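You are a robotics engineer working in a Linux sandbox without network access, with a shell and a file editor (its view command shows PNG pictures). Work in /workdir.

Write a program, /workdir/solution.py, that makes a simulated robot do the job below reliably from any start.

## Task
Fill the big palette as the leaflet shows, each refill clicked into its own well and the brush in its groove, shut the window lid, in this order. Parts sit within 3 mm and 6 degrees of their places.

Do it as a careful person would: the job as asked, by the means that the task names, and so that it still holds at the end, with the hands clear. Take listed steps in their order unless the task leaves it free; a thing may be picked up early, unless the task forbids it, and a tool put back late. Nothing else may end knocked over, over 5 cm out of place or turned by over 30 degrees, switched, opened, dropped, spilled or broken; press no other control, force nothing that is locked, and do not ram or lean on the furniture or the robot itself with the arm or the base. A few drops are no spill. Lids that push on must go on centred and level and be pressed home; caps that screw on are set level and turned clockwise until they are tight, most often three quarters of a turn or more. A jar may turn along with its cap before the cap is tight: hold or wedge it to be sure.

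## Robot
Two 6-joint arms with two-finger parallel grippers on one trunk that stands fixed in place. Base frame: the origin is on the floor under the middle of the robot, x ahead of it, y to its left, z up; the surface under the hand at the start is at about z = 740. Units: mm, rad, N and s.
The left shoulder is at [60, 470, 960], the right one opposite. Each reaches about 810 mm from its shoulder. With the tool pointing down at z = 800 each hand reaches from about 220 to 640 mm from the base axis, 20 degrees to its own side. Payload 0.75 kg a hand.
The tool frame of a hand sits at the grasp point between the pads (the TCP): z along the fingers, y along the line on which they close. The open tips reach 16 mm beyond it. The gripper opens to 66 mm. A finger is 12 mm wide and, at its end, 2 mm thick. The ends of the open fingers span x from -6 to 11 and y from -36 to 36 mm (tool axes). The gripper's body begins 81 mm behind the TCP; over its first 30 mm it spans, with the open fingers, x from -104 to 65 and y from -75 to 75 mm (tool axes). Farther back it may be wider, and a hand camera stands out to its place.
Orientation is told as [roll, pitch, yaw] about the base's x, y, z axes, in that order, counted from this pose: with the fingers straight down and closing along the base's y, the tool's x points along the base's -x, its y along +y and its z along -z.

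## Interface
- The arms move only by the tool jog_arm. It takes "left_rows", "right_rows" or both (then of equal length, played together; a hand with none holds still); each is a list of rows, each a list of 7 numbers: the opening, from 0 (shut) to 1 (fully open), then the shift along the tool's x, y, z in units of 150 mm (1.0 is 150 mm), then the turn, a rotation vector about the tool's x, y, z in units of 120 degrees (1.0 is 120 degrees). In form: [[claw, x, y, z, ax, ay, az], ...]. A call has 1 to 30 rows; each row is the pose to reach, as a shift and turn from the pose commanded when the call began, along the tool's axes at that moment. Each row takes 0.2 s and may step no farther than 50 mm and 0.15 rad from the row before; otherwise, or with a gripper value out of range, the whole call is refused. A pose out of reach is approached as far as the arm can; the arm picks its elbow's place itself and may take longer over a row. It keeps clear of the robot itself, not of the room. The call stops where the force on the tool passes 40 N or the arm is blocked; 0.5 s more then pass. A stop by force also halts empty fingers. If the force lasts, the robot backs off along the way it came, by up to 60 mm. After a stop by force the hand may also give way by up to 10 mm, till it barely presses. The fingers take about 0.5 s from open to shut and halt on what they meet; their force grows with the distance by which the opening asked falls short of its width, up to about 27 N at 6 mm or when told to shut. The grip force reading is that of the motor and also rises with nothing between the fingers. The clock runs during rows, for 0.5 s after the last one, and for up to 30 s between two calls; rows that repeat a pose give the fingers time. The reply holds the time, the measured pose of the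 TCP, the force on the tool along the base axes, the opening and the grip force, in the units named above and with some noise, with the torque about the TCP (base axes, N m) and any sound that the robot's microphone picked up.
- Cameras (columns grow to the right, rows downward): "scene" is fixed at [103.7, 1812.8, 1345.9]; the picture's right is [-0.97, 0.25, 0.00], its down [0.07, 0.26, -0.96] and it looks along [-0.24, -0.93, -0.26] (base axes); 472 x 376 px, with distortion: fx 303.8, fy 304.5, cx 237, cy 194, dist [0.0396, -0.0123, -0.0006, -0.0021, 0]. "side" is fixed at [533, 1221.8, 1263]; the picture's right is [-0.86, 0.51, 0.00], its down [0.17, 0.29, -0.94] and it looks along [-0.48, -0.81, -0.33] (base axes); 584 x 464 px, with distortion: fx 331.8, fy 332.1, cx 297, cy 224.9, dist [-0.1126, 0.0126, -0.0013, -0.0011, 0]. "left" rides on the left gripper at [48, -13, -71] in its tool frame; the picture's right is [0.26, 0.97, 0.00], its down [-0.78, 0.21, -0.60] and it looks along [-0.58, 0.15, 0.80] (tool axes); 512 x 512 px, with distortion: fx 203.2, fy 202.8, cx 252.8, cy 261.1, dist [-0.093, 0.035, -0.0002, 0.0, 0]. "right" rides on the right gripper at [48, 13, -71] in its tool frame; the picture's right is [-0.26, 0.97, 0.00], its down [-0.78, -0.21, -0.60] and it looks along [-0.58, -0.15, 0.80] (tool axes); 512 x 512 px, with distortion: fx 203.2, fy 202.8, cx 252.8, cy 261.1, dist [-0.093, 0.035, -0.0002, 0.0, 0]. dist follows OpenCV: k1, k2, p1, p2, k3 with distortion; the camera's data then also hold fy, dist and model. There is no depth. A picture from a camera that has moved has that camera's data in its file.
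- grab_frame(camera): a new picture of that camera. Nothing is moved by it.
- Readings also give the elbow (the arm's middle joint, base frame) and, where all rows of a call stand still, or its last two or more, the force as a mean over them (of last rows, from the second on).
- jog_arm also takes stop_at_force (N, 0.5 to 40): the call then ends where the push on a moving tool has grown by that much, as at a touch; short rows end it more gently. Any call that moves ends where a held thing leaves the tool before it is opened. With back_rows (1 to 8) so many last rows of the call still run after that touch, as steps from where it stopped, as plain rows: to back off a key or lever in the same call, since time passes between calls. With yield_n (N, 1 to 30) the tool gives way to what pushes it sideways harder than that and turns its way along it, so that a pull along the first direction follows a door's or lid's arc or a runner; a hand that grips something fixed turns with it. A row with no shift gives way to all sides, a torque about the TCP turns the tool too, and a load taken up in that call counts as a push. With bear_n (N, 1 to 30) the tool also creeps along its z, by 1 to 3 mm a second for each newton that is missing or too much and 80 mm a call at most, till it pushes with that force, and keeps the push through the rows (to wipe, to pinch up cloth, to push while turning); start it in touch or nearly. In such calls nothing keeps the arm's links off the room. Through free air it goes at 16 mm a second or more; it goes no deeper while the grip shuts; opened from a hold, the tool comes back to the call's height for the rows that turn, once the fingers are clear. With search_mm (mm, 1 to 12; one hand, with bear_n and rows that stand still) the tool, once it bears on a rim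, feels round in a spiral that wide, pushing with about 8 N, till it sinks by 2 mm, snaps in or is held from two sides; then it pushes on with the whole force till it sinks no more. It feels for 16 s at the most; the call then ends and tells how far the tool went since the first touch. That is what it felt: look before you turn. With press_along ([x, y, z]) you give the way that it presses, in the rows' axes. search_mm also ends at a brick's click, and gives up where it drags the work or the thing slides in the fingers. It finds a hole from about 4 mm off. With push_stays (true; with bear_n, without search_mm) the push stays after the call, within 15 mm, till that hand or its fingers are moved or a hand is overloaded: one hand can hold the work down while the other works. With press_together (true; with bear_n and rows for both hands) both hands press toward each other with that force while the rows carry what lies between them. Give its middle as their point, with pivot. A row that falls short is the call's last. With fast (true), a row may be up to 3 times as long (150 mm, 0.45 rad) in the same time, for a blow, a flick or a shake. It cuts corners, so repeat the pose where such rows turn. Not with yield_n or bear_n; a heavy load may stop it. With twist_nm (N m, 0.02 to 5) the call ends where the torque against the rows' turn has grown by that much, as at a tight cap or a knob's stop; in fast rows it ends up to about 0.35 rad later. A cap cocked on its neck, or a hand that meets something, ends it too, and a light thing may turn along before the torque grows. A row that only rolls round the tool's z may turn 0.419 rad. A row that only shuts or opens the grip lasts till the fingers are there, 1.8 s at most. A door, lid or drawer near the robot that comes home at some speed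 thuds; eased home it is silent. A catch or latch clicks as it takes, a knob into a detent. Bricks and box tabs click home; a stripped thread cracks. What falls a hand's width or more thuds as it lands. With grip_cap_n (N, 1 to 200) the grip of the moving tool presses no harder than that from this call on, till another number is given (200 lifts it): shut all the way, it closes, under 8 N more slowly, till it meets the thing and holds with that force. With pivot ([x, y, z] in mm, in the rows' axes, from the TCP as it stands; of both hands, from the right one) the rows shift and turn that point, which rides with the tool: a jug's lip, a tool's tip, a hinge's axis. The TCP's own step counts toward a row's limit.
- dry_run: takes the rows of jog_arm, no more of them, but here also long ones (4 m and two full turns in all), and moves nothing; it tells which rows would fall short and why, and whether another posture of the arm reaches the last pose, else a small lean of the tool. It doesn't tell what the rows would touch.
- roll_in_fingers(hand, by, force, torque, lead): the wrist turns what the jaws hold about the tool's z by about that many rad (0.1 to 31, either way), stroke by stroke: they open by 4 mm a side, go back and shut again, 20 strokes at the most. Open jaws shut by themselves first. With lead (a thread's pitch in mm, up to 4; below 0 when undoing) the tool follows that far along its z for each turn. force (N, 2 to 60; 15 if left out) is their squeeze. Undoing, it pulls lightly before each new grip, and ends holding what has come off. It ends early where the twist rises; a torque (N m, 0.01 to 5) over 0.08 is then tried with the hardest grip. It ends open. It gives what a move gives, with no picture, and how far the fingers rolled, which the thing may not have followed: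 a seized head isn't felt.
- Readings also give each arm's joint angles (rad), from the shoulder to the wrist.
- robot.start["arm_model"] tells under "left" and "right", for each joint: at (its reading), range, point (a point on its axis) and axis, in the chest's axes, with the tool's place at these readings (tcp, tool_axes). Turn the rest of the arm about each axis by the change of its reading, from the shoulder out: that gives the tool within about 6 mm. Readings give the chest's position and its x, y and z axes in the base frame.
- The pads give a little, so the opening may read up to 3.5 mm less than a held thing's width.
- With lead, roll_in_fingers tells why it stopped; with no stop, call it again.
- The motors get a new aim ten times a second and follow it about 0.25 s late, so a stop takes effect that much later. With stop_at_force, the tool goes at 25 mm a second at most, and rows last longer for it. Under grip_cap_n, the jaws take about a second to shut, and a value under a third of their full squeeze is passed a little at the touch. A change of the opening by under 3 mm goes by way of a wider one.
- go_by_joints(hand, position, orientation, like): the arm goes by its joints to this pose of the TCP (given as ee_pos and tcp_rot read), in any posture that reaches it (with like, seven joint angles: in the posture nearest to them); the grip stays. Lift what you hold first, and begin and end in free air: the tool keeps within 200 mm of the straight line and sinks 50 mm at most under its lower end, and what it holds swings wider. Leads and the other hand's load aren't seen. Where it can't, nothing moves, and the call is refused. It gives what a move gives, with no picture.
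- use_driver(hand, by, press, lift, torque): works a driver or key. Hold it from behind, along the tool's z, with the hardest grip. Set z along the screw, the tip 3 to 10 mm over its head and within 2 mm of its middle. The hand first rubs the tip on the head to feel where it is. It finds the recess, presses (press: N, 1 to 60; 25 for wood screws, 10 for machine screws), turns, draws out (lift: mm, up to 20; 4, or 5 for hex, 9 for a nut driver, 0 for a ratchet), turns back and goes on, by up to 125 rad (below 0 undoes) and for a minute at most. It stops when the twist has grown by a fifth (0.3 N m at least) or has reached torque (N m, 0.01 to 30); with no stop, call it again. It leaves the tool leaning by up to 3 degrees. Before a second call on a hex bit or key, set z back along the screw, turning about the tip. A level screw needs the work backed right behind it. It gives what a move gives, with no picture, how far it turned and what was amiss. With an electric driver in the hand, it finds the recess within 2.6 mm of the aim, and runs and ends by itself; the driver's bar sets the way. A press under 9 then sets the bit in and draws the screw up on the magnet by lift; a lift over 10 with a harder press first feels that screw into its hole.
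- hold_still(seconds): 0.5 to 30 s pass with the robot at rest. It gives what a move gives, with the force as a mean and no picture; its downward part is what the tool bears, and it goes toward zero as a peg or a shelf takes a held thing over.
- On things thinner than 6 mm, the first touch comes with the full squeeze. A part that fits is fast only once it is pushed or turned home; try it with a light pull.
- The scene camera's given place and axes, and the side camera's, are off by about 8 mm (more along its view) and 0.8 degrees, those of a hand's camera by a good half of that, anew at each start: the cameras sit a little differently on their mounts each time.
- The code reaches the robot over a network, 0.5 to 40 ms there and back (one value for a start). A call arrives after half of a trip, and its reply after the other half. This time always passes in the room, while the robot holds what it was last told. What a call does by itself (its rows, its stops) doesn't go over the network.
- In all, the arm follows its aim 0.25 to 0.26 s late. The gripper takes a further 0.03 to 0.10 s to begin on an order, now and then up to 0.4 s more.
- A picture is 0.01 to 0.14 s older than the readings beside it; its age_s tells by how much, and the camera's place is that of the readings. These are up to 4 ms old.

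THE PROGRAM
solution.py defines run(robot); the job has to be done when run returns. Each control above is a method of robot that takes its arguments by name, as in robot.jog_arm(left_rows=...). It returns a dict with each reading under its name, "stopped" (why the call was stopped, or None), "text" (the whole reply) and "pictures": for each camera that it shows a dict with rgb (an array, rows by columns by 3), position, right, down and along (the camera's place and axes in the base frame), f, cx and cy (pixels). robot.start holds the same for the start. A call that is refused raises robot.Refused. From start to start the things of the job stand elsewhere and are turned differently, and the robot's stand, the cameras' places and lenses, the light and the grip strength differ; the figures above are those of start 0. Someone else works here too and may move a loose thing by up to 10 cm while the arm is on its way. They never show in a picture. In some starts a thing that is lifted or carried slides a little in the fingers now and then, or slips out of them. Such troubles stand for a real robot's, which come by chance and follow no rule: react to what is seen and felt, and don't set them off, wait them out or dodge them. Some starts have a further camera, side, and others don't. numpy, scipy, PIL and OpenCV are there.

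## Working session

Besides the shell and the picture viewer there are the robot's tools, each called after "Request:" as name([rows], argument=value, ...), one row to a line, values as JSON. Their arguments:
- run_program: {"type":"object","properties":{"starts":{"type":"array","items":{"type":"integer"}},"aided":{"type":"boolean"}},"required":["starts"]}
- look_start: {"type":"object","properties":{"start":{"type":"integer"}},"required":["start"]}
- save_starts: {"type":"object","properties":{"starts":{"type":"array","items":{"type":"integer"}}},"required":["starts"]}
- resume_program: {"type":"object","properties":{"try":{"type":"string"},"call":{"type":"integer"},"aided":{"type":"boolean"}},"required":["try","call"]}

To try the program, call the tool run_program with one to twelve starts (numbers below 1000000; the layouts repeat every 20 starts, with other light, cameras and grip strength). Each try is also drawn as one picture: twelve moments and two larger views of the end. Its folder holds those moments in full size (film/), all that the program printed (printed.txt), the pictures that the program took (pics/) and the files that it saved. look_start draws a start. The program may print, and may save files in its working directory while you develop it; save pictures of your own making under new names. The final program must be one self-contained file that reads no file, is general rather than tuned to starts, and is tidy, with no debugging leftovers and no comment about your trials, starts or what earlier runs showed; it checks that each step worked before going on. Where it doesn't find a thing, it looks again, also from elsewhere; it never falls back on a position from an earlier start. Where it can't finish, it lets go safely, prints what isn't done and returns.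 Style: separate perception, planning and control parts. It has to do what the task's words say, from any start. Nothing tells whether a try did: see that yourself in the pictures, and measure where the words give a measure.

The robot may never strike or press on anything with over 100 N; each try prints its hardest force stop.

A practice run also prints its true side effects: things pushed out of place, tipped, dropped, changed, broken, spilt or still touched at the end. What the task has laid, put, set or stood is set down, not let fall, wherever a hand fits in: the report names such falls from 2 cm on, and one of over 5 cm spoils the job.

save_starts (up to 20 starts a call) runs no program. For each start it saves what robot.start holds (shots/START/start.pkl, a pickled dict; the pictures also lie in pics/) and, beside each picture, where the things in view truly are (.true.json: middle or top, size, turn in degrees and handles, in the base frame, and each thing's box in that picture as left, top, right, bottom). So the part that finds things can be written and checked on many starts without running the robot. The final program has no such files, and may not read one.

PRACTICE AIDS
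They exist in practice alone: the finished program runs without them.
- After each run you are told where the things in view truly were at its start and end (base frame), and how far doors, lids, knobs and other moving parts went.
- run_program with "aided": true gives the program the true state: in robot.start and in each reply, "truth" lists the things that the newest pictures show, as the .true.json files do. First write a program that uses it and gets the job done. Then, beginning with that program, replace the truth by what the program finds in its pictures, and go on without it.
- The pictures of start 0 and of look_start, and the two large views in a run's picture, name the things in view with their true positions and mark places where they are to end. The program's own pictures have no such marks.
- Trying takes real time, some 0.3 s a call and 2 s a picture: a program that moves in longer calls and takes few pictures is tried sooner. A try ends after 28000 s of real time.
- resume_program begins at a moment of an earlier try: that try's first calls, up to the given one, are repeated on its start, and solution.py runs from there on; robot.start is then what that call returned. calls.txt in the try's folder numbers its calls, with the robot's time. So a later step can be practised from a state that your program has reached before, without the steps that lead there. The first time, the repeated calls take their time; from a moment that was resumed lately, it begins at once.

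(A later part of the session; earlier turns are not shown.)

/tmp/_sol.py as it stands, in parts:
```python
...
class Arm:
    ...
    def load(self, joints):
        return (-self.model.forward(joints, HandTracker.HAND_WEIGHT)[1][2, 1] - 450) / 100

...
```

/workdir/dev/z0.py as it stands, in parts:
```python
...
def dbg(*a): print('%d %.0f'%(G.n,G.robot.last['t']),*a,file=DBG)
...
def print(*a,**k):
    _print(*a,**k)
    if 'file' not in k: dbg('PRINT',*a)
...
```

Request:
run_program(starts=[40,41,45,47,48,57], aided=true)

```text
start 40: the program ran to its end; ended at 1134 s after 662 calls; force stops 0; side effects: none; picture: runs/023_start40/film.png
truly, at the start (base frame, mm): pink eye brush middle [375.0, -330.0, 761.0], turned 0.0 degrees; pearl highlighter refill middle [375.0, 172.0, 759.0], turned -90.0 degrees; gold highlighter refill middle [285.0, 105.0, 759.0], turned -90.0 degrees; copper highlighter refill middle [465.0, 172.0, 759.0], turned -90.0 degrees; rose highlighter refill middle [465.0, 105.0, 759.0], turned -90.0 degrees; lilac highlighter refill middle [285.0, 172.0, 759.0], turned -90.0 degrees; bronze highlighter refill middle [375.0, 105.0, 759.0], turned -90.0 degrees; ivory eyeshadow refill middle [375.0, -272.0, 759.0], turned 90.0 degrees; peach eyeshadow refill middle [409.0, -212.0, 759.0], turned 90.0 degrees; cherry eyeshadow refill middle [443.0, -272.0, 759.0], turned 90.0 degrees; plum eyeshadow refill middle [273.0, -212.0, 759.0], turned 90.0 degrees; navy eyeshadow refill middle [307.0, -272.0, 759.0], turned 90.0 degrees; moss eyeshadow refill middle [477.0, -212.0, 759.0], turned 90.0 degrees; charcoal eyeshadow refill middle [341.0, -212.0, 759.0], turned 90.0 degrees; window lid middle [445.0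, -60.0, 750.0], turned to 180.0 degrees (shut 0.0, open 180.0); big refill palette middle [307.0, -60.0, 754.0], turned -90.0 degrees
truly, at the end (base frame, mm): pink eye brush middle [315.0, -61.0, 758.0], turned -90.0 degrees; pearl highlighter refill middle [269.0, 27.0, 758.0], turned -90.0 degrees; gold highlighter refill middle [269.0, -8.0, 758.0], turned -90.0 degrees; copper highlighter refill middle [269.0, -43.0, 758.0], turned -90.0 degrees; rose highlighter refill middle [269.0, -78.0, 758.0], turned -90.0 degrees; lilac highlighter refill middle [269.0, -112.0, 758.0], turned 90.0 degrees; bronze highlighter refill middle [269.0, -147.0, 758.0], turned -90.0 degrees; ivory eyeshadow refill middle [352.0, 32.0, 758.0], turned 179.0 degrees; peach eyeshadow refill middle [355.0, -1.0, 760.0], turned 107.0 degrees; cherry eyeshadow refill middle [352.0, -30.0, 758.0], turned 142.0 degrees; plum eyeshadow refill middle [352.0, -60.0, 758.0], turned 67.0 degrees; navy eyeshadow refill middle [351.0, -91.0, 758.0], turned 100.0 degrees; moss eyeshadow refill middle [351.0, -121.0, 758.0], turned 38.0 degrees; charcoal eyeshadow refill middle [351.0, -152.0, 758.0], turned 111.0 degrees; window lid middle [445.0, -60.0, 750.0], turned to 180.0 degrees (shut 0.0, open 180.0); white wash cloth middle [505.0, -492.0, 759.0]
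truly, parts that move: window lid turns from 0 (shut) to 180 (open) degrees: 180 at the start, 180 to 180 on the way, 180 at the end
GAVE UP peach one eyeshadow would not go into its place T [50. 59.  8.] 107.0 14
Done: the refills and the brush are in place, and the lid is shut.
calls 662 sim 1134.1 real 1207 cpu 200 {'grab_frame': 123, 'jog_arm': 778} ['FAIL peach']

start 41: the program ran to its end; ended at 1003 s after 658 calls; force stops 0; side effects: none; picture: runs/023_start41/film.png
truly, at the start (base frame, mm): pink eye brush middle [375.0, -380.0, 761.0], turned 0.0 degrees; pearl highlighter refill middle [375.0, 122.0, 759.0], turned -90.0 degrees; gold highlighter refill middle [285.0, 55.0, 759.0], turned -90.0 degrees; copper highlighter refill middle [465.0, 122.0, 759.0], turned -90.0 degrees; rose highlighter refill middle [465.0, 55.0, 759.0], turned -90.0 degrees; lilac highlighter refill middle [285.0, 122.0, 759.0], turned -90.0 degrees; bronze highlighter refill middle [375.0, 55.0, 759.0], turned -90.0 degrees; ivory eyeshadow refill middle [375.0, -322.0, 759.0], turned 90.0 degrees; peach eyeshadow refill middle [409.0, -262.0, 759.0], turned 90.0 degrees; cherry eyeshadow refill middle [443.0, -322.0, 759.0], turned 90.0 degrees; plum eyeshadow refill middle [273.0, -262.0, 759.0], turned 90.0 degrees; navy eyeshadow refill middle [307.0, -322.0, 759.0], turned 90.0 degrees; moss eyeshadow refill middle [477.0, -262.0, 759.0], turned 90.0 degrees; charcoal eyeshadow refill middle [341.0, -262.0, 759.0], turned 90.0 degrees; window lid middle [445.0, -110.0, 750.0], turned to 180.0 degrees (shut 0.0, open 180.0); big refill palette middle [307.0, -110.0, 754.0], turned -90.0 degrees
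truly, at the end (base frame, mm): pink eye brush middle [315.0, -113.0, 758.0], turned -89.0 degrees; pearl highlighter refill middle [268.0, -26.0, 758.0], turned -89.0 degrees; gold highlighter refill middle [269.0, -60.0, 758.0], turned -89.0 degrees; copper highlighter refill middle [269.0, -95.0, 758.0], turned -89.0 degrees; rose highlighter refill middle [270.0, -130.0, 758.0], turned -89.0 degrees; lilac highlighter refill middle [270.0, -165.0, 758.0], turned -89.0 degrees; bronze highlighter refill middle [270.0, -200.0, 758.0], turned -89.0 degrees; ivory eyeshadow refill middle [351.0, -20.0, 758.0], turned 82.0 degrees; peach eyeshadow refill middle [351.0, -50.0, 758.0], turned 153.0 degrees; cherry eyeshadow refill middle [351.0, -81.0, 758.0], turned 157.0 degrees; plum eyeshadow refill middle [352.0, -112.0, 758.0], turned 73.0 degrees; navy eyeshadow refill middle [352.0, -142.0, 758.0], turned 103.0 degrees; moss eyeshadow refill middle [353.0, -173.0, 758.0], turned 44.0 degrees; charcoal eyeshadow refill middle [353.0, -203.0, 758.0], turned 18.0 degrees; window lid middle [445.0, -110.0, 750.0], turned to 180.0 degrees (shut 0.0, open 180.0); white wash cloth middle [505.0, -542.0, 759.0]
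truly, parts that move: window lid turns from 0 (shut) to 180 (open) degrees: 180 at the start, 180 to 180 on the way, 180 at the end
Done: the refills and the brush are in place, and the lid is shut.
calls 658 sim 1002.8 real 1085 cpu 156 {'grab_frame': 116, 'jog_arm': 721} []

start 45: the program ran to its end; ended at 652 s after 396 calls; force stops 0; side effects: shadow peach is still touched; picture: runs/023_start45/film.png
truly, at the start (base frame, mm): pink eye brush middle [425.0, -330.0, 761.0], turned 0.0 degrees; pearl highlighter refill middle [425.0, 172.0, 759.0], turned -90.0 degrees; gold highlighter refill middle [335.0, 105.0, 759.0], turned -90.0 degrees; copper highlighter refill middle [515.0, 172.0, 759.0], turned -90.0 degrees; rose highlighter refill middle [515.0, 105.0, 759.0], turned -90.0 degrees; lilac highlighter refill middle [335.0, 172.0, 759.0], turned -90.0 degrees; bronze highlighter refill middle [425.0, 105.0, 759.0], turned -90.0 degrees; ivory eyeshadow refill middle [425.0, -272.0, 759.0], turned 90.0 degrees; peach eyeshadow refill middle [459.0, -212.0, 759.0], turned 90.0 degrees; cherry eyeshadow refill middle [493.0, -272.0, 759.0], turned 90.0 degrees; plum eyeshadow refill middle [323.0, -212.0, 759.0], turned 90.0 degrees; navy eyeshadow refill middle [357.0, -272.0, 759.0], turned 90.0 degrees; moss eyeshadow refill middle [527.0, -212.0, 759.0], turned 90.0 degrees; charcoal eyeshadow refill middle [391.0, -212.0, 759.0], turned 90.0 degrees; window lid middle [495.0, -60.0, 750.0], turned to 180.0 degrees (shut 0.0, open 180.0); big refill palette middle [357.0, -60.0, 754.0], turned -90.0 degrees
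truly, at the end (base frame, mm): pink eye brush middle [425.0, -330.0, 761.0], turned 0.0 degrees; pearl highlighter refill middle [320.0, 29.0, 758.0], turned -91.0 degrees; gold highlighter refill middle [320.0, -6.0, 758.0], turned -90.0 degrees; copper highlighter refill middle [320.0, -40.0, 758.0], turned -90.0 degrees; rose highlighter refill middle [319.0, -75.0, 758.0], turned -91.0 degrees; lilac highlighter refill middle [319.0, -110.0, 758.0], turned -91.0 degrees; bronze highlighter refill middle [319.0, -145.0, 758.0], turned -90.0 degrees; ivory eyeshadow refill middle [403.0, 33.0, 758.0], turned 87.0 degrees; peach eyeshadow refill middle [414.0, -18.0, 774.0], turned 111.0 degrees; cherry eyeshadow refill middle [493.0, -272.0, 759.0], turned 90.0 degrees; charcoal eyeshadow refill middle [391.0, -212.0, 759.0], turned 90.0 degrees; window lid middle [496.0, -59.0, 750.0], turned to 180.0 degrees (shut 0.0, open 180.0); beige work board middle [425.0, -60.0, 750.0], turned -90.0 degrees; big refill palette middle [358.0, -58.0, 754.0], turned -90.0 degrees; palette leaflet middle [716.0, -46.0, 873.0], turned -91.0 degrees
truly, parts that move: window lid turns from 0 (shut) to 180 (open) degrees: 180 at the start, 180 to 180 on the way, 180 at the end
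GAVE UP peach one eyeshadow would not go into its place T [58. 40. 22.] 111.0 17
GAVE UP cherry one eyeshadow would not go into its place T [ 137. -214.    7.] 90.0 0
GAVE UP plum one eyeshadow would not go into its place T [ -33. -154.    7.] 90.0 0
GAVE UP navy one eyeshadow would not go into its place T [   1. -214.    7.] 90.0 0
GAVE UP moss one eyeshadow would not go into its place T [ 171. -154.    7.] 90.0 0
GAVE UP charcoal one eyeshadow would not go into its place T [  35. -154.    7.] 90.0 0
GAVE UP brush one brush would not go into its place T [  69. -272.   11.] 0.0 0
Not done: the right arm does not reach there. Parts not in place: 0. The lid is not shut.
The right hand did not get clear: the right arm does not reach there.
calls 396 sim 652.0 real 768 cpu 125 {'grab_frame': 71, 'jog_arm': 491} ['FAIL peach', 'FAIL cherry', 'FAIL plum', 'FAIL navy', 'FAIL moss', 'FAIL charcoal', 'FAIL brush']

start 47: the program ran to its end; ended at 1048 s after 652 calls; force stops 0; side effects: none; picture: runs/023_start47/film.png
truly, at the start (base frame, mm): pink eye brush middle [425.0, -430.0, 761.0], turned 0.0 degrees; pearl highlighter refill middle [425.0, 72.0, 759.0], turned -90.0 degrees; gold highlighter refill middle [335.0, 5.0, 759.0], turned -90.0 degrees; copper highlighter refill middle [515.0, 72.0, 759.0], turned -90.0 degrees; rose highlighter refill middle [515.0, 5.0, 759.0], turned -90.0 degrees; lilac highlighter refill middle [335.0, 72.0, 759.0], turned -90.0 degrees; bronze highlighter refill middle [425.0, 5.0, 759.0], turned -90.0 degrees; ivory eyeshadow refill middle [425.0, -372.0, 759.0], turned 90.0 degrees; peach eyeshadow refill middle [459.0, -312.0, 759.0], turned 90.0 degrees; cherry eyeshadow refill middle [493.0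, -372.0, 759.0], turned 90.0 degrees; plum eyeshadow refill middle [323.0, -312.0, 759.0], turned 90.0 degrees; navy eyeshadow refill middle [357.0, -372.0, 759.0], turned 90.0 degrees; moss eyeshadow refill middle [527.0, -312.0, 759.0], turned 90.0 degrees; charcoal eyeshadow refill middle [391.0, -312.0, 759.0], turned 90.0 degrees; window lid middle [495.0, -160.0, 750.0], turned to 180.0 degrees (shut 0.0, open 180.0); big refill palette middle [357.0, -160.0, 754.0], turned -90.0 degrees
truly, at the end (base frame, mm): pink eye brush middle [366.0, -162.0, 758.0], turned -89.0 degrees; pearl highlighter refill middle [318.0, -75.0, 758.0], turned -90.0 degrees; gold highlighter refill middle [319.0, -110.0, 758.0], turned -89.0 degrees; copper highlighter refill middle [319.0, -145.0, 758.0], turned -89.0 degrees; rose highlighter refill middle [319.0, -180.0, 758.0], turned -90.0 degrees; lilac highlighter refill middle [319.0, -214.0, 758.0], turned -90.0 degrees; bronze highlighter refill middle [320.0, -249.0, 758.0], turned -90.0 degrees; ivory eyeshadow refill middle [401.0, -70.0, 758.0], turned 83.0 degrees; peach eyeshadow refill middle [401.0, -100.0, 758.0], turned 159.0 degrees; cherry eyeshadow refill middle [401.0, -131.0, 758.0], turned 172.0 degrees; plum eyeshadow refill middle [402.0, -162.0, 758.0], turned 97.0 degrees; navy eyeshadow refill middle [402.0, -192.0, 758.0], turned 95.0 degrees; moss eyeshadow refill middle [402.0, -223.0, 758.0], turned 99.0 degrees; charcoal eyeshadow refill middle [402.0, -253.0, 758.0], turned 108.0 degrees; window lid middle [495.0, -161.0, 750.0], turned to 180.0 degrees (shut 0.0, open 180.0); white wash cloth middle [555.0, -592.0, 759.0]
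truly, parts that move: window lid turns from 0 (shut) to 180 (open) degrees: 180 at the start, 180 to 180 on the way, 180 at the end
Done: the refills and the brush are in place, and the lid is shut.
calls 652 sim 1047.9 real 1095 cpu 166 {'grab_frame': 115, 'jog_arm': 723} []

start 48: the program ran to its end; ended at 2047 s after 1105 calls; force stops 0; side effects: none; picture: runs/023_start48/film.png
truly, at the start (base frame, mm): pink eye brush middle [375.0, -430.0, 761.0], turned 0.0 degrees; pearl highlighter refill middle [375.0, 72.0, 759.0], turned -90.0 degrees; gold highlighter refill middle [285.0, 5.0, 759.0], turned -90.0 degrees; copper highlighter refill middle [465.0, 72.0, 759.0], turned -90.0 degrees; rose highlighter refill middle [465.0, 5.0, 759.0], turned -90.0 degrees; lilac highlighter refill middle [285.0, 72.0, 759.0], turned -90.0 degrees; bronze highlighter refill middle [375.0, 5.0, 759.0], turned -90.0 degrees; ivory eyeshadow refill middle [375.0, -372.0, 759.0], turned 90.0 degrees; peach eyeshadow refill middle [409.0, -312.0, 759.0], turned 90.0 degrees; cherry eyeshadow refill middle [443.0, -372.0, 759.0], turned 90.0 degrees; plum eyeshadow refill middle [273.0, -312.0, 759.0], turned 90.0 degrees; navy eyeshadow refill middle [307.0, -372.0, 759.0], turned 90.0 degrees; moss eyeshadow refill middle [477.0, -312.0, 759.0], turned 90.0 degrees; charcoal eyeshadow refill middle [341.0, -312.0, 759.0], turned 90.0 degrees; window lid middle [445.0, -160.0, 750.0], turned to 180.0 degrees (shut 0.0, open 180.0); big refill palette middle [307.0, -160.0, 754.0], turned -90.0 degrees
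truly, at the end (base frame, mm): pink eye brush middle [315.0, -162.0, 758.0], turned -90.0 degrees; pearl highlighter refill middle [269.0, -75.0, 758.0], turned -90.0 degrees; gold highlighter refill middle [269.0, -110.0, 758.0], turned -90.0 degrees; copper highlighter refill middle [269.0, -145.0, 758.0], turned -91.0 degrees; rose highlighter refill middle [268.0, -180.0, 758.0], turned -90.0 degrees; lilac highlighter refill middle [268.0, -215.0, 758.0], turned -89.0 degrees; bronze highlighter refill middle [268.0, -249.0, 758.0], turned -90.0 degrees; ivory eyeshadow refill middle [351.0, -71.0, 758.0], turned 172.0 degrees; peach eyeshadow refill middle [351.0, -101.0, 758.0], turned 78.0 degrees; cherry eyeshadow refill middle [351.0, -132.0, 758.0], turned 162.0 degrees; plum eyeshadow refill middle [351.0, -163.0, 758.0], turned 24.0 degrees; navy eyeshadow refill middle [351.0, -193.0, 758.0], turned 72.0 degrees; moss eyeshadow refill middle [430.0, -308.0, 752.0], turned -92.0 degrees; charcoal eyeshadow refill middle [351.0, -254.0, 758.0], turned 82.0 degrees; window lid middle [445.0, -163.0, 750.0], turned to 180.0 degrees (shut 0.0, open 180.0); white wash cloth middle [505.0, -592.0, 759.0]
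truly, parts that move: window lid turns from 0 (shut) to 180 (open) degrees: 180 at the start, 180 to 180 on the way, 180 at the end
GAVE UP moss one eyeshadow would not go into its place T [ 126. -146.    0.] -92.0 180
Done: the refills and the brush are in place, and the lid is shut.
calls 1105 sim 2047.5 real 2100 cpu 521 {'grab_frame': 313, 'jog_arm': 1164} ['moved bronze', 'moved gold', 'moved gold', 'moved palette leaflet', 'FAIL moss']

start 57: the program ran to its end; ended at 1171 s after 763 calls; force stops 0; side effects: none; picture: runs/023_start57/film.png
truly, at the start (base frame, mm): pink eye brush middle [475.0, -380.0, 761.0], turned 0.0 degrees; pearl highlighter refill middle [475.0, 122.0, 759.0], turned -90.0 degrees; gold highlighter refill middle [385.0, 55.0, 759.0], turned -90.0 degrees; copper highlighter refill middle [565.0, 122.0, 759.0], turned -90.0 degrees; rose highlighter refill middle [565.0, 55.0, 759.0], turned -90.0 degrees; lilac highlighter refill middle [385.0, 122.0, 759.0], turned -90.0 degrees; bronze highlighter refill middle [475.0, 55.0, 759.0], turned -90.0 degrees; ivory eyeshadow refill middle [475.0, -322.0, 759.0], turned 90.0 degrees; peach eyeshadow refill middle [509.0, -262.0, 759.0], turned 90.0 degrees; cherry eyeshadow refill middle [543.0, -322.0, 759.0], turned 90.0 degrees; plum eyeshadow refill middle [373.0, -262.0, 759.0], turned 90.0 degrees; navy eyeshadow refill middle [407.0, -322.0, 759.0], turned 90.0 degrees; moss eyeshadow refill middle [577.0, -262.0, 759.0], turned 90.0 degrees; charcoal eyeshadow refill middle [441.0, -262.0, 759.0], turned 90.0 degrees; window lid middle [545.0, -110.0, 750.0], turned to 180.0 degrees (shut 0.0, open 180.0); big refill palette middle [407.0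, -110.0, 754.0], turned -90.0 degrees
truly, at the end (base frame, mm): pink eye brush middle [415.0, -111.0, 758.0], turned -90.0 degrees; pearl highlighter refill middle [368.0, -24.0, 758.0], turned -90.0 degrees; gold highlighter refill middle [368.0, -59.0, 758.0], turned -90.0 degrees; copper highlighter refill middle [368.0, -94.0, 758.0], turned -90.0 degrees; rose highlighter refill middle [368.0, -129.0, 758.0], turned -90.0 degrees; lilac highlighter refill middle [368.0, -163.0, 758.0], turned -90.0 degrees; bronze highlighter refill middle [368.0, -198.0, 758.0], turned -90.0 degrees; ivory eyeshadow refill middle [451.0, -19.0, 758.0], turned 109.0 degrees; peach eyeshadow refill middle [451.0, -50.0, 758.0], turned 114.0 degrees; cherry eyeshadow refill middle [451.0, -81.0, 758.0], turned 122.0 degrees; plum eyeshadow refill middle [451.0, -111.0, 758.0], turned 97.0 degrees; navy eyeshadow refill middle [451.0, -142.0, 758.0], turned 110.0 degrees; moss eyeshadow refill middle [451.0, -172.0, 758.0], turned 147.0 degrees; charcoal eyeshadow refill middle [451.0, -203.0, 758.0], turned 108.0 degrees; window lid middle [544.0, -111.0, 750.0], turned to 180.0 degrees (shut 0.0, open 180.0); white wash cloth middle [605.0, -542.0, 759.0]
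truly, parts that move: window lid turns from 0 (shut) to 180 (open) degrees: 180 at the start, 180 to 180 on the way, 180 at the end
Done: the refills and the brush are in place, and the lid is shut.
calls 763 sim 1170.8 real 1224 cpu 172 {'grab_frame': 124, 'jog_arm': 835} []
```

```bash
cd /workdir/dev; cat > sumd.py <<'E'
import sys,re
for run in sys.argv[1:]:
    print(run);P={}
    for l in open(f'/workdir/runs/{run}/dbg.txt'):
        w=l.split()
        if len(w)<3: continue
        if w[2]=='PLAN': cur=w[3];P.setdefault(cur,[]).append('R' if 'RELAY' in l else 'P')
        elif w[2]=='PRINT' and 'DROP' in l: P[cur].append('('+re.sub(r'\s+',' ',l.split('T ')[-1].strip())+')')
        elif w[2]=='PRINT' and P and 'dropped' not in l: P[cur].append({'not between':'NB','not where it should':'NW','not lie':'NL','not click':'NC','its goal':'GO','not reach':'RE','of reach':'OR','be found':'NF','not where it was':'PW'}.get(next((k for k in('not between','not where it should','not lie','not click','its goal','not reach','of reach','be found','not where it was') if k in l),''),' '.join(w[3:6])))
    for k,v in P.items():
        if len(v)>3 or not v[1].endswith(' 0)'): print('  ',k,*v)
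E
python sumd.py 023_start40 023_start41 023_start45 023_start47 023_start48 023_start57
```

```text
023_start40
   pearl P ([ 58. 213. 4.] -96.0 18) P
   lilac P ([-25. 115. 7.] -90.0 37) P
   bronze P ([-32. -78. 11.] -81.0 17) P
   peach P ([50. 59. 8.] 107.0 14) P P P P P P P P P GAVE UP peach
   cherry P ([ 112. -140. 4.] 88.0 22) P
   navy P ([ 13. -173. 0.] 88.0 0) P P
   moss P ([ 57. -67. 10.] 80.0 14) P P P
   charcoal P ([ 39. -138. 4.] 93.0 23) P
   brush P ([ 20. -89. 13.] -67.0 30) P Done: the refills
023_start41
   pearl P ([ -5. 123. 5.] -90.0 22) P
   gold P ([-37. 61. 10.] -86.0 18) P P
   copper P ([ 81. 141. 8.] -88.0 40) P
   lilac P ([-32. -52. 7.] -88.0 4) P
   bronze P ([ 57. 140. 0.] -90.0 0) P P
   ivory P ([ 69. -198. 5.] 90.0 25) P
   cherry P ([ 84. -68. 7.] 83.0 26) P
   navy P ([ 7. -197. 4.] 91.0 23) P
   moss P ([ 49. -64. 8.] 90.0 12) P
   brush P ([ 51.7 -248.9 4. ] -7.0 157) P Done: the refills
023_start45
   gold P ([-26. 120. 5.] -94.0 23) P
   copper P ([-8. 44. 13.] -90.0 17) R P
   bronze P ([ 63. 144. 4.] -89.0 18) P
   ivory P ([ 61. -82. 11.] 103.0 10) P
   peach P ([52. 30. 9.] 106.0 16) P P RE RE RE RE RE RE RE RE GAVE UP peach
   cherry P RE RE RE RE RE RE RE RE RE RE GAVE UP cherry
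   plum P RE RE RE RE RE RE RE RE RE RE GAVE UP plum
   navy P RE RE RE RE RE RE RE RE RE RE GAVE UP navy
   moss P RE RE RE RE RE RE RE RE RE RE GAVE UP moss
   charcoal P RE RE RE RE RE RE RE RE RE RE GAVE UP charcoal
   brush P RE RE RE RE RE RE RE RE RE RE GAVE UP brush RE RE
023_start47
   gold P ([-34. 53. 8.] -87.0 4) P
   rose R ([ 35. 165. 10.] -90.0 27) R R P
   peach P ([ 85. -84. 7.] 83.0 26) P
   plum P ([ -20. -130. 0.] 90.0 0) P P
   navy P ([ 9. -188. 0.] 83.0 0) P P
   charcoal P ([ 40. -136. 4.] 92.0 23) P
   brush P ([ 33. -114. 12.] -58.0 66) P Done: the refills
023_start48
   pearl P GO R NW R P
   gold P ([-26. 122. 5.] -87.0 21) P
   copper R ([159. 233. 7.] -90.0 0) R P
   rose P ([71. 81. 12.] -91.0 12) P
   bronze P NW P ([ 57. 101. 11.] -114.0 5) P
   cherry P ([ 82. -63. 8.] 86.0 29) P
   plum P ([ 0. -97. 11.] 94.0 12) P P P P
   moss P ([ 125. -146. 0.] -92.0 180) OR NF NF NF R GO NF NF NF NF GAVE UP moss
   brush P ([ 42. -139. 9.] -43.0 8) P Done: the refills
023_start57
   pearl P ([ 19. 164. 9.] -91.0 23) R P
   gold P ([-24. 147. 4.] -90.0 18) P
   rose R ([156. 164. 7.] -90.0 0) R P
   bronze R ([ 55. 165. 7.] -90.0 0) R P
   navy P ([ 7. -194. 4.] 91.0 19) P
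   charcoal P ([ 43. -120. 5.] 93.0 26) P P P
   brush P ([ 32. -128. 10.] -47.0 90) P Done: the refills
```

```bash
cd /workdir/runs; grep -n "PLAN peach" -A3 023_start40/dbg.txt | cut -c1-200 | sed -n 5,24p; echo; awk '/PLAN peach/{f=1} f{print; n++} n>32{exit}' 023_start45/dbg.txt | cut -c1-200; echo; grep -n "MOVED\|STOP" 023_*/dbg.txt | cut -c1-220
```

```text
--
230:373 622 PLAN peach left tilt 15 yaw -43 cost 2.2 
231-377 637  look#47 approach l [49.3 59.1 27.7] 151 198 [ 0.1 -0.7  0.1  0.1  0.  -0. ] [307.0, -60.0, 754.0]
232-377 637   part 30 30 [ -0.2   0.5   0.9  -5.  -11.6  -0. ] at [49.7 59.6  7.9] T [50. 59.  8.] 107.0 14 lean 13
233:377 637 PLAN peach right tilt -8 yaw -43 cost 2.4 
234-381 652  look#48 approach r [49.2 62.1 30.4] 253 312 [-0.4  0.2 -0.1  0.  -0.1 -0. ] [307.0, -60.0, 754.0]
235-381 652   part 30 30 [ 0.4 -0.3  0.3  5.1 11.5 -0.2] at [49.9 59.4  8.3] T [50. 59.  8.] 107.0 14 lean 0
236:381 652 PLAN peach left tilt 15 yaw -44 cost 2.2 
237-385 665  look#49 approach l [49.9 56.4 30.1] 162 205 [ 0.  -0.1 -0.2  0.  -0.  -0. ] [307.0, -60.0, 754.0]
238-385 665   part 30 30 [ -0.3   0.4  -0.1  -5.  -11.   -0. ] at [49.6 59.7  8.1] T [50. 59.  8.] 107.0 14 lean 12
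239:385 665 PLAN peach right tilt -8 yaw -43 cost 2.4 
240-389 679  look#50 approach r [47.6 60.2 29.4] 252 309 [-0.1  0.3  0.1  0.  -0.   0. ] [307.0, -60.0, 754.0]
241-389 679   part 30 30 [ 0.3 -0.6 -0.1  5.1 11.  -0.2] at [49.8 59.2  8.1] T [50. 59.  8.] 107.0 14 lean 0
242:389 679 PLAN peach left tilt 15 yaw -44 cost 2.2 
243-393 692  look#51 approach l [51.2 58.3 31. ] 162 206 [-0.1 -0.  -0.   0.  -0.  -0. ] [307.0, -60.0, 754.0]
244-393 692   part 30 30 [ -0.1   0.5   0.   -4.9 -11.3  -0. ] at [49.7 59.7  8.1] T [50. 59.  8.] 107.0 14 lean 12
245:393 692 PLAN peach right tilt -8 yaw -44 cost 2.3 
246-397 706  look#52 approach r [48.7 62.3 29.4] 257 308 [ 0.1 -0.1  0.   0.  -0.1  0. ] [307.0, -60.0, 754.0]
247-397 706   part 30 30 [ 0.  -0.2  0.1  4.9 11.3 -0.2] at [49.7 59.4  8.2] T [50. 59.  8.] 107.0 14 lean 0
248:397 706 PLAN peach left tilt 15 yaw -44 cost 2.2 

365 581 PLAN peach right tilt -25 yaw -105 cost 2.2 
367 585  look#47 approach r [ 103.5 -152.9   28.3] 145 173 [ 0.1 -0.5  0.   0.   0.2 -0.1] [358.0, -58.0, 754.0]
367 585   part 30 30 [ 0.2  0.3 -0.9  0.   0.  -0. ] at [ 104.1 -154.1    6.1] T [ 103. -154.    7.] 90.0 0 lean 0
369 588   settle True [ 0.  -0.9  0.   0.1  0.3 -0.5]
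370 589   grip 0 25.0
373 594   grip 34.0 33.7
375 595 PRINT DROP u=0.78 [54.5 29.7 22.2] T [52. 30.  9.] 106.0 16
376 597   grip 32.0 31.6
377 598 PRINT Looking again: dropped.
379 604  look#48 look_over r [ 17.4  -2.6 108.9] 527 576 [-0.2  0.5  0.2  0.   0.   0.2] [358.0, -58.0, 754.0]
379 604 PLAN peach right tilt -25 yaw -160 cost 2.6 
382 616  look#49 approach r [53.2 29.8 26.9] 208 222 [-0.2 -0.2 -0.5 -0.  -0.  -0.1] [358.0, -58.0, 754.0]
382 616   part 30 30 [ -1.   -0.1  -0.   -0.5 -16.3  -0. ] at [51.1 30.3  7. ] T [52. 30.  9.] 106.0 16 lean 16
382 616 PLAN peach right tilt 1 yaw -9 cost 4.9 
385 636  look#50 approach r [46.4 28.7 19.3] 217 261 [ 0.4 -0.   0.4 -0.1 -0.1 -0.1] [358.0, -58.0, 754.0]
385 636   part 30 30 [ 0.6 -0.   0.9 -0.2  3.3 -0.3] at [51.8 30.2  7.9] T [52. 30.  9.] 106.0 16 lean 13
393 648   settle False [ 7.1 -0.8 -2.  -4.1  1.9  7.6]
394 650   grip 0 25.0
396 652 PRINT Looking again: the right arm does not reach there.
396 652 PRINT Looking again: the right arm does not reach there.
396 652 PRINT Looking again: the right arm does not reach there.
396 652 PRINT Looking again: the right arm does not reach there.
396 652 PRINT Looking again: the right arm does not reach there.
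396 652 PRINT Looking again: the right arm does not reach there.
396 652 PRINT Looking again: the right arm does not reach there.
396 652 PRINT Looking again: the right arm does not reach there.
396 652 PRINT GAVE UP peach one eyeshadow would not go into its place T [58. 40. 22.] 111.0 17
396 652 PLAN cherry right tilt -20 yaw -104 cost 1.7 
396 652 PRINT Looking again: the right arm does not reach there.
396 652 PRINT Looking again: the right arm does not reach there.
396 652 PRINT Looking again: the right arm does not reach there.
396 652 PRINT Looking again: the right arm does not reach there.
396 652 PRINT Looking again: the right arm does not reach there.

023_start48/dbg.txt:26:21 49 STOP stopped in row 6 (left hand): the held thing left the tool; the commanded pose is now the measured one
023_start48/dbg.txt:36:39 92 MOVED bronze [375.0, 5.0, 759.0] [395.0, 8.0, 758.0] -123.0
023_start48/dbg.txt:39:44 99 MOVED gold [284.0, 5.0, 759.0] [285.0, 5.0, 764.0] -87.0
023_start48/dbg.txt:42:53 108 MOVED gold [287.0, 5.0, 765.0] [284.0, 5.0, 759.0] -87.0
023_start48/dbg.txt:478:787 1445 MOVED palette leaflet [694.0, -221.0, 873.0] [767.0, -165.0, 873.0] -63.0
```

```bash
cd /workdir/runs; awk '/PLAN pearl/{f=1} f{print; n++} n>48{exit}' 023_start48/dbg.txt | cut -c1-190
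```

```text
13 33 PLAN pearl left tilt -20 yaw 92 cost 2.3 
15 39  look#6 approach l [ 67.1 230.9  30.6] 31 31 [-0.4  1.9 -0.5  0.3  0.1  0.1] [307.0, -160.0, 754.0]
15 39   part 60 60 [-0.7  0.9 -1.8  0.   0.   0.3] at [ 69.9 233.3   5.2] T [ 70. 232.   7.] -90.0 0 lean 0
18 43   settle True [ 0.4 -0.7  0.5  0.1 -0.5  0.1]
19 44   grip 0 48.4
21 49 STOP stopped in row 6 (left hand): the held thing left the tool; the commanded pose is now the measured one
22 50   grip 55.2 55.3
23 52 PRINT Looking again: the left arm did not get to its goal.
27 62  look#7 look_over r [ 20.2  -1.4 108.2] 561 580 [-0.4  0.3 -0.2 -0.2 -0.2  0. ] [307.0, -160.0, 754.0]
31 73  look#8 look_over l [ 27.6 171.7 108.3] 237 267 [-0.   0.   0.4 -0.1  0.2 -0.1] [307.0, -160.0, 754.0]
31 73 PLAN pearl left tilt -6 yaw -178 cost 2.0 ('RELAY', array([ 70.2, 232.6,   7. ]))
34 83  look#9 approach l [ 18.9 157.5  28.6] 119 141 [ 0.4 -0.8  0.2 -0.3 -0.4  0.1] [307.0, -160.0, 754.0]
34 83   part 54 60 [-1.2  1.1  2.1 -0.7  0.6  0.5] at [ 15.7 159.    9.1] T [ 15. 158.  10.] -90.0 27 lean 25
36 86   settle True [-0.1 -0.7 -0.1  0.4 -0.4 -0.2]
37 88   grip 0 27.2
39 92 MOVED bronze [375.0, 5.0, 759.0] [395.0, 8.0, 758.0] -123.0
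41 93  look#10 bring l [ 73.5 232.8  12.2] 0 0 [0. 0. 0. 0. 0. 0.] [307.0, -160.0, 754.0]
41 93   part 14 42 [ 1.5 -0.1 -3.6  0.2  0.9 -0.3] at [ 71.7 232.6  13.5] T [ 73. 231.  11.] -90.0 1 lean 1
44 99 MOVED gold [284.0, 5.0, 759.0] [285.0, 5.0, 764.0] -87.0
49 104   settle False [ 0.8 -1.2  1.6  0.1 -0.9  0.2]
51 106   push 2 [ 1.5 -1.2  5.5] F [1.3, -0.4, 4.2] T [ 15. 156.   8.] -89.0 22
53 108 MOVED gold [287.0, 5.0, 765.0] [284.0, 5.0, 759.0] -87.0
53 108   grip 34.2 34.3
54 109 PRINT Looking again: the highlighter is not where it should be.
59 122  look#11 look_over r [ 22.5   0.3 107. ] 562 579 [ 0.   0.6 -0.  -0.  -0.1 -0. ] [307.0, -160.0, 754.0]
59 122 PLAN pearl left tilt -6 yaw -177 cost 1.8 ('RELAY', array([ 70.3, 232.8,   7. ]))
64 138  look#12 approach l [ 19.1 156.1  29.6] 130 159 [-0.6 -0.7  0.1  0.1 -0.2  0.2] [307.0, -160.0, 754.0]
64 138   part 52 60 [-0.6  0.   1.8  2.1  0.1  1.5] at [ 15.8 158.    8.8] T [ 15. 157.  10.] -88.0 26 lean 24
66 141   settle True [-0.4  1.1 -0.7  0.3 -0.1 -0.1]
67 143   grip 0 27.2
71 148  look#13 bring l [ 72.2 231.1  15. ] 0 0 [0. 0. 0. 0. 0. 0.] [307.0, -160.0, 754.0]
71 148   part 35 40 [ 0.1 -0.6  0.2  0.   1.   0.6] at [ 69.7 230.6  20.1] T [ 71. 230.  21.] -90.0 2 lean 1
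71 148   held [ 0.4  0.6 -5.6] 27.2
74 151   settle True [-0.1  0.1 -0.5 -0.1 -0.6 -0.1]
76 153   push 2 [-3.1 -0.4  0.4] F [2.4, -5.3, -1.5] T [ 68. 231.   8.] -90.0 2
78 155   grip 34.2 34.4
80 156  look#14 move_to l [ 68.6 232.9  25.8] 0 0 [0. 0. 0. 0. 0. 0.] [307.0, -160.0, 754.0]
80 156   part 59 60 [-3.1 -0.4 -0.6  2.   1.  -0.2] at [ 66.4 232.1   6.4] T [ 68. 231.   7.] -90.0 0 lean 2
80 156 PLAN pearl left tilt -18 yaw 92 cost 2.3 
83 167  look#15 approach l [ 65.4 230.6  27. ] 26 26 [ 0.2  0.4 -0.1  0.  -0.  -0.1] [307.0, -160.0, 754.0]
83 167   part 60 60 [ 0.1  1.  -0.7 -2.  -1.   0.2] at [ 66.8 233.5   5.7] T [ 68. 231.   7.] -90.0 0 lean 0
91 176   settle False [ 0.3 -0.9  0.9 -0.   0.3 -0.2]
92 177   grip 0 48.4
96 182  look#16 bring l [-36.1  82.6  13.8] 192 221 [-0.3 -1.2 -1.1  0.2 -0.1 -0.2] [307.0, -160.0, 754.0]
96 182   part 42 43 [ 0.1 -0.4  0.9 -0.4  0.  -0.1] at [-36.   85.2  16.5] T [-36.  85.  18.] -91.0 0 lean 0
96 182   held [-1.5 -0.1 -3.3] 48.4
97 184   settle True [ 0.3  0.4 -0.9  0.5  0.1 -0.2]
99 186   push 2 [0.6 1.6 0.3] F [1.8, -3.8, 6.6] T [-36.  88.   8.] -90.0 0
100 186   push 2 [0.6 1.2 0.4] F [-5.1, 10.6, 6.6] T [-36.  88.   8.] -90.0 0
```

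```bash
cd /workdir/dev; python - <<'E'
import pickle,numpy as np
np.set_printoptions(precision=3,suppress=True,linewidth=200)
L=pickle.load(open('/workdir/runs/023_start45/log.pkl','rb'))
C=[l for l in L if l[0]=='call']
for l in C[-17:]:
    d=l[3];print(d['t'],len(l[2].get('right_rows',[])),d['right_ee_pos'],d['right_tcp_rot'],d['right_joint angles'],d['right_wrist_force'],d['stopped'])
S=pickle.load(open('/workdir/shots/0/start.pkl','rb'));print(np.array(S['arm_model']['right']['range']).T, np.array(S['arm_model']['right']['point']))
E
grep -n "" ../runs/023_start45/calls.txt | sed -n 383,386p | cut -c1-400
```

```text
598.5 5 [408.1, -39.0, 808.8] [-0.01, 0.391, -1.579] [0.792, 0.712, 0.0, 1.4, 0.394, 0.789, 2.122] [2.6, 2.5, -4.4] None
603.5 21 [380.4, -66.6, 878.8] [-0.03, -0.023, -0.016] [0.913, 0.651, 0.0, 1.204, -0.037, 1.299, 0.939] [8.1, 9.2, -2.6] None
614.3 30 [401.6, -35.9, 813.2] [0.052, 0.389, 2.89] [1.04, 0.831, 0.0, 1.152, -0.431, 1.138, -1.66] [8.4, 12.8, -4.6] None
616.4 8 [405.0, -35.0, 794.1] [0.066, 0.427, -2.773] [1.009, 0.733, 0.0, 1.431, -0.473, 0.724, -2.169] [3.6, 7.0, -2.3] None
634.1 30 [413.6, -26.0, 798.6] [-0.035, 0.197, 1.265] [0.932, 1.223, 0.0, 0.387, -0.098, 1.707, -0.342] [0.4, 1.6, 0.6] None
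636.2 8 [409.0, -32.1, 789.6] [-0.093, 0.058, 0.571] [0.922, 1.023, 0.0, 0.81, -0.068, 1.396, 0.361] [6.7, 9.7, -4.2] None
640.2 12 [415.5, -28.3, 786.9] [-0.118, 0.058, 0.389] [0.92, 1.101, 0.0, 0.663, -0.073, 1.489, 0.536] [3.1, 5.0, 1.6] None
642.6 9 [413.9, -29.9, 770.6] [-0.128, 0.047, 0.272] [0.92, 1.117, 0.0, 0.688, -0.073, 1.452, 0.656] [11.4, 16.1, -1.2] None
643.6 2 [416.1, -27.5, 780.2] [-0.131, 0.035, 0.19] [0.92, 1.122, 0.0, 0.642, -0.073, 1.491, 0.737] [-11.3, -14.9, 2.0] None
644.6 2 [413.7, -30.2, 770.9] [-0.136, 0.032, 0.122] [0.918, 1.119, 0.0, 0.682, -0.072, 1.459, 0.806] [11.0, 14.1, -3.3] None
645.5 2 [414.6, -27.7, 770.6] [-0.124, 0.021, 0.082] [0.918, 1.119, 0.0, 0.682, -0.068, 1.447, 0.846] [7.7, 11.1, -2.1] None
646.5 2 [410.8, -28.7, 770.7] [-0.113, 0.042, 0.024] [0.913, 1.11, 0.0, 0.7, -0.038, 1.447, 0.894] [13.1, 15.8, -3.0] None
647.5 2 [418.2, -26.0, 780.9] [-0.101, 0.054, -0.033] [0.897, 1.141, 0.0, 0.6, -0.016, 1.513, 0.93] [-11.9, -15.4, 2.0] None
648.4 2 [421.9, -33.8, 772.8] [-0.109, 0.059, -0.061] [0.883, 1.138, 0.0, 0.637, -0.014, 1.489, 0.944] [9.8, 13.6, -1.8] None
650.2 2 [421.6, -33.4, 772.9] [-0.107, 0.061, -0.068] [0.883, 1.138, 0.0, 0.635, -0.01, 1.491, 0.949] [4.0, 5.5, 0.3] None
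651.2 4 [428.2, -19.8, 790.2] [-0.101, 0.04, 0.0] [0.895, 1.232, 0.0, 0.387, -0.031, 1.627, 0.892] [-4.2, -4.5, 2.1] None
652.0 16 [428.0, -22.0, 786.4] [-0.11, 0.04, -0.002] [0.897, 1.225, 0.0, 0.417, -0.037, 1.611, 0.895] [1.6, 1.9, 2.6] None
[[-3.054 -1.815  0.     0.035 -3.054 -1.833 -3.054]
 [ 3.054  1.222  0.     3.107  3.054  2.199  3.054]] [[  60.  -470.   -48. ]
 [  60.  -470.     0. ]
 [  60.  -470.     0. ]
 [ 131.3 -436.6  295.5]
 [ 312.  -351.9  281.2]
 [ 402.3 -309.6  274. ]
 [ 400.4 -310.3  169.2]]
383:383 634.1 s jog_arm
384:384 636.2 s jog_arm
385:385 636.3 s grab_frame
386:386 640.2 s jog_arm
```

```bash
cd /workdir/runs; awk '/PLAN moss/{f=1} f{print NR": "$0}' 023_start48/dbg.txt | cut -c1-150 | grep -v "look_over" | head -32; sed -n 472,480p 023_start48/dbg.txt | cut -c1-150
```

```text
381: 581 947 PLAN moss right tilt -5 yaw -75 cost 0.9 
382: 583 952  look#81 approach r [ 171.6 -147.    28.3] 11 14 [ 0.1  0.1 -0.  -0.  -0.  -0. ] [307.0, -162.0, 754.0]
383: 583 952   part 30 30 [ 0.3 -0.1  0.3  0.   0.   0. ] at [ 173.5 -149.1    7.3] T [ 172. -150.    7.] 90.0 0 lean 0
384: 586 956   settle True [ 0.1  0.7  0.2  0.3 -0.5 -0.2]
385: 587 958   grip 0 25.1
386: 590 962   grip 34.0 33.9
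387: 592 963 PRINT DROP u=0.32 [ 128.1 -116.6   20.9] T [ 125. -146.    0.] -92.0 180
388: 593 964   grip 32.0 31.7
389: 594 966 PRINT Looking again: dropped.
394: 602 982 PRINT Looking again: the eyeshadow lies out of reach.
419: 660 1136 PRINT Looking again: the eyeshadow is not to be found.
444: 720 1270 PRINT Looking again: the eyeshadow is not to be found.
458: 754 1354  untracked#147 81 341 [-2.8 -1.5  0.1 -0.   0.3 -0.2]
461: 762 1373  untracked#150 38 171 [-1.9 -0.1 -0.1 -0.1  0.3  0.4]
463: 764 1377  untracked#152 149 558 [-2.6 -1.2 -0.2 -0.1  0.3  0. ]
465: 766 1383  untracked#154 88 259 [-1.6 -0.2 -0.1 -0.   0.3  0.3]
473: 780 1410 PRINT Looking again: the eyeshadow is not to be found.
474: 784 1418  untracked#162 148 560 [-2.1 -0.9 -0.4 -0.   0.2  0.1]
477: 786 1425 PLAN moss right tilt 38 yaw 28 cost 5.6 ('RELAY', array([ 103.4, -167.4,    7. ]))
478: 787 1445 MOVED palette leaflet [694.0, -221.0, 873.0] [767.0, -165.0, 873.0] -63.0
479: 787 1445 PRINT Looking again: the right arm did not get to its goal.
504: 845 1562 PRINT Looking again: the eyeshadow is not to be found.
505: 849 1570  untracked#189 149 564 [-1.  -0.  -0.3 -0.   0.2  0. ]
530: 905 1681 PRINT Looking again: the eyeshadow is not to be found.
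531: 909 1690  untracked#214 145 568 [-0.9 -0.1 -0.3 -0.1  0.2 -0. ]
556: 965 1799 PRINT Looking again: the eyeshadow is not to be found.
557: 969 1807  untracked#239 150 566 [-1.  -0.  -0.3 -0.   0.2  0. ]
582: 1025 1921 PRINT Looking again: the eyeshadow is not to be found.
583: 1025 1921 PRINT GAVE UP moss one eyeshadow would not go into its place T [ 126. -146.    0.] -92.0 180
584: 1025 1921 PLAN charcoal right tilt -5 yaw -91 cost 0.7 
585: 1029 1933  untracked#264 5 173 [-0.7  0.   0.2  0.1  0.1  0.1]
586: 1029 1933  look#265 approach r [  40.5 -132.7   26.3] 5 173 [-0.7  0.   0.2  0.1  0.1  0.1] [306.0, -162.0, 754.0]
780 1410  look#161 look_over l [ 40.5 327.5 112.9] 0 0 [0. 0. 0. 0. 0. 0.] [306.0, -162.0, 754.0]
780 1410 PRINT Looking again: the eyeshadow is not to be found.
784 1418  untracked#162 148 560 [-2.1 -0.9 -0.4 -0.   0.2  0.1]
784 1418  look#163 look_over r [ 19.9 -19.1 110. ] 528 560 [ -2.2 -18.6  -0.4   0.   -0.1   0.1] [306.0, -162.0, 754.0]
786 1425  look#164 look_over r [ 341.1 -148.3  101.1] 0 0 [0. 0. 0. 0. 0. 0.] [306.0, -162.0, 754.0]
786 1425 PLAN moss right tilt 38 yaw 28 cost 5.6 ('RELAY', array([ 103.4, -167.4,    7. ]))
787 1445 MOVED palette leaflet [694.0, -221.0, 873.0] [767.0, -165.0, 873.0] -63.0
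787 1445 PRINT Looking again: the right arm did not get to its goal.
789 1450  look#165 look_over r [ 15.2  -1.5 102.1] 517 550 [ 0.2  0.1 -0.2 -0.  -0.1  0. ] [306.0, -162.0, 754.0]
```

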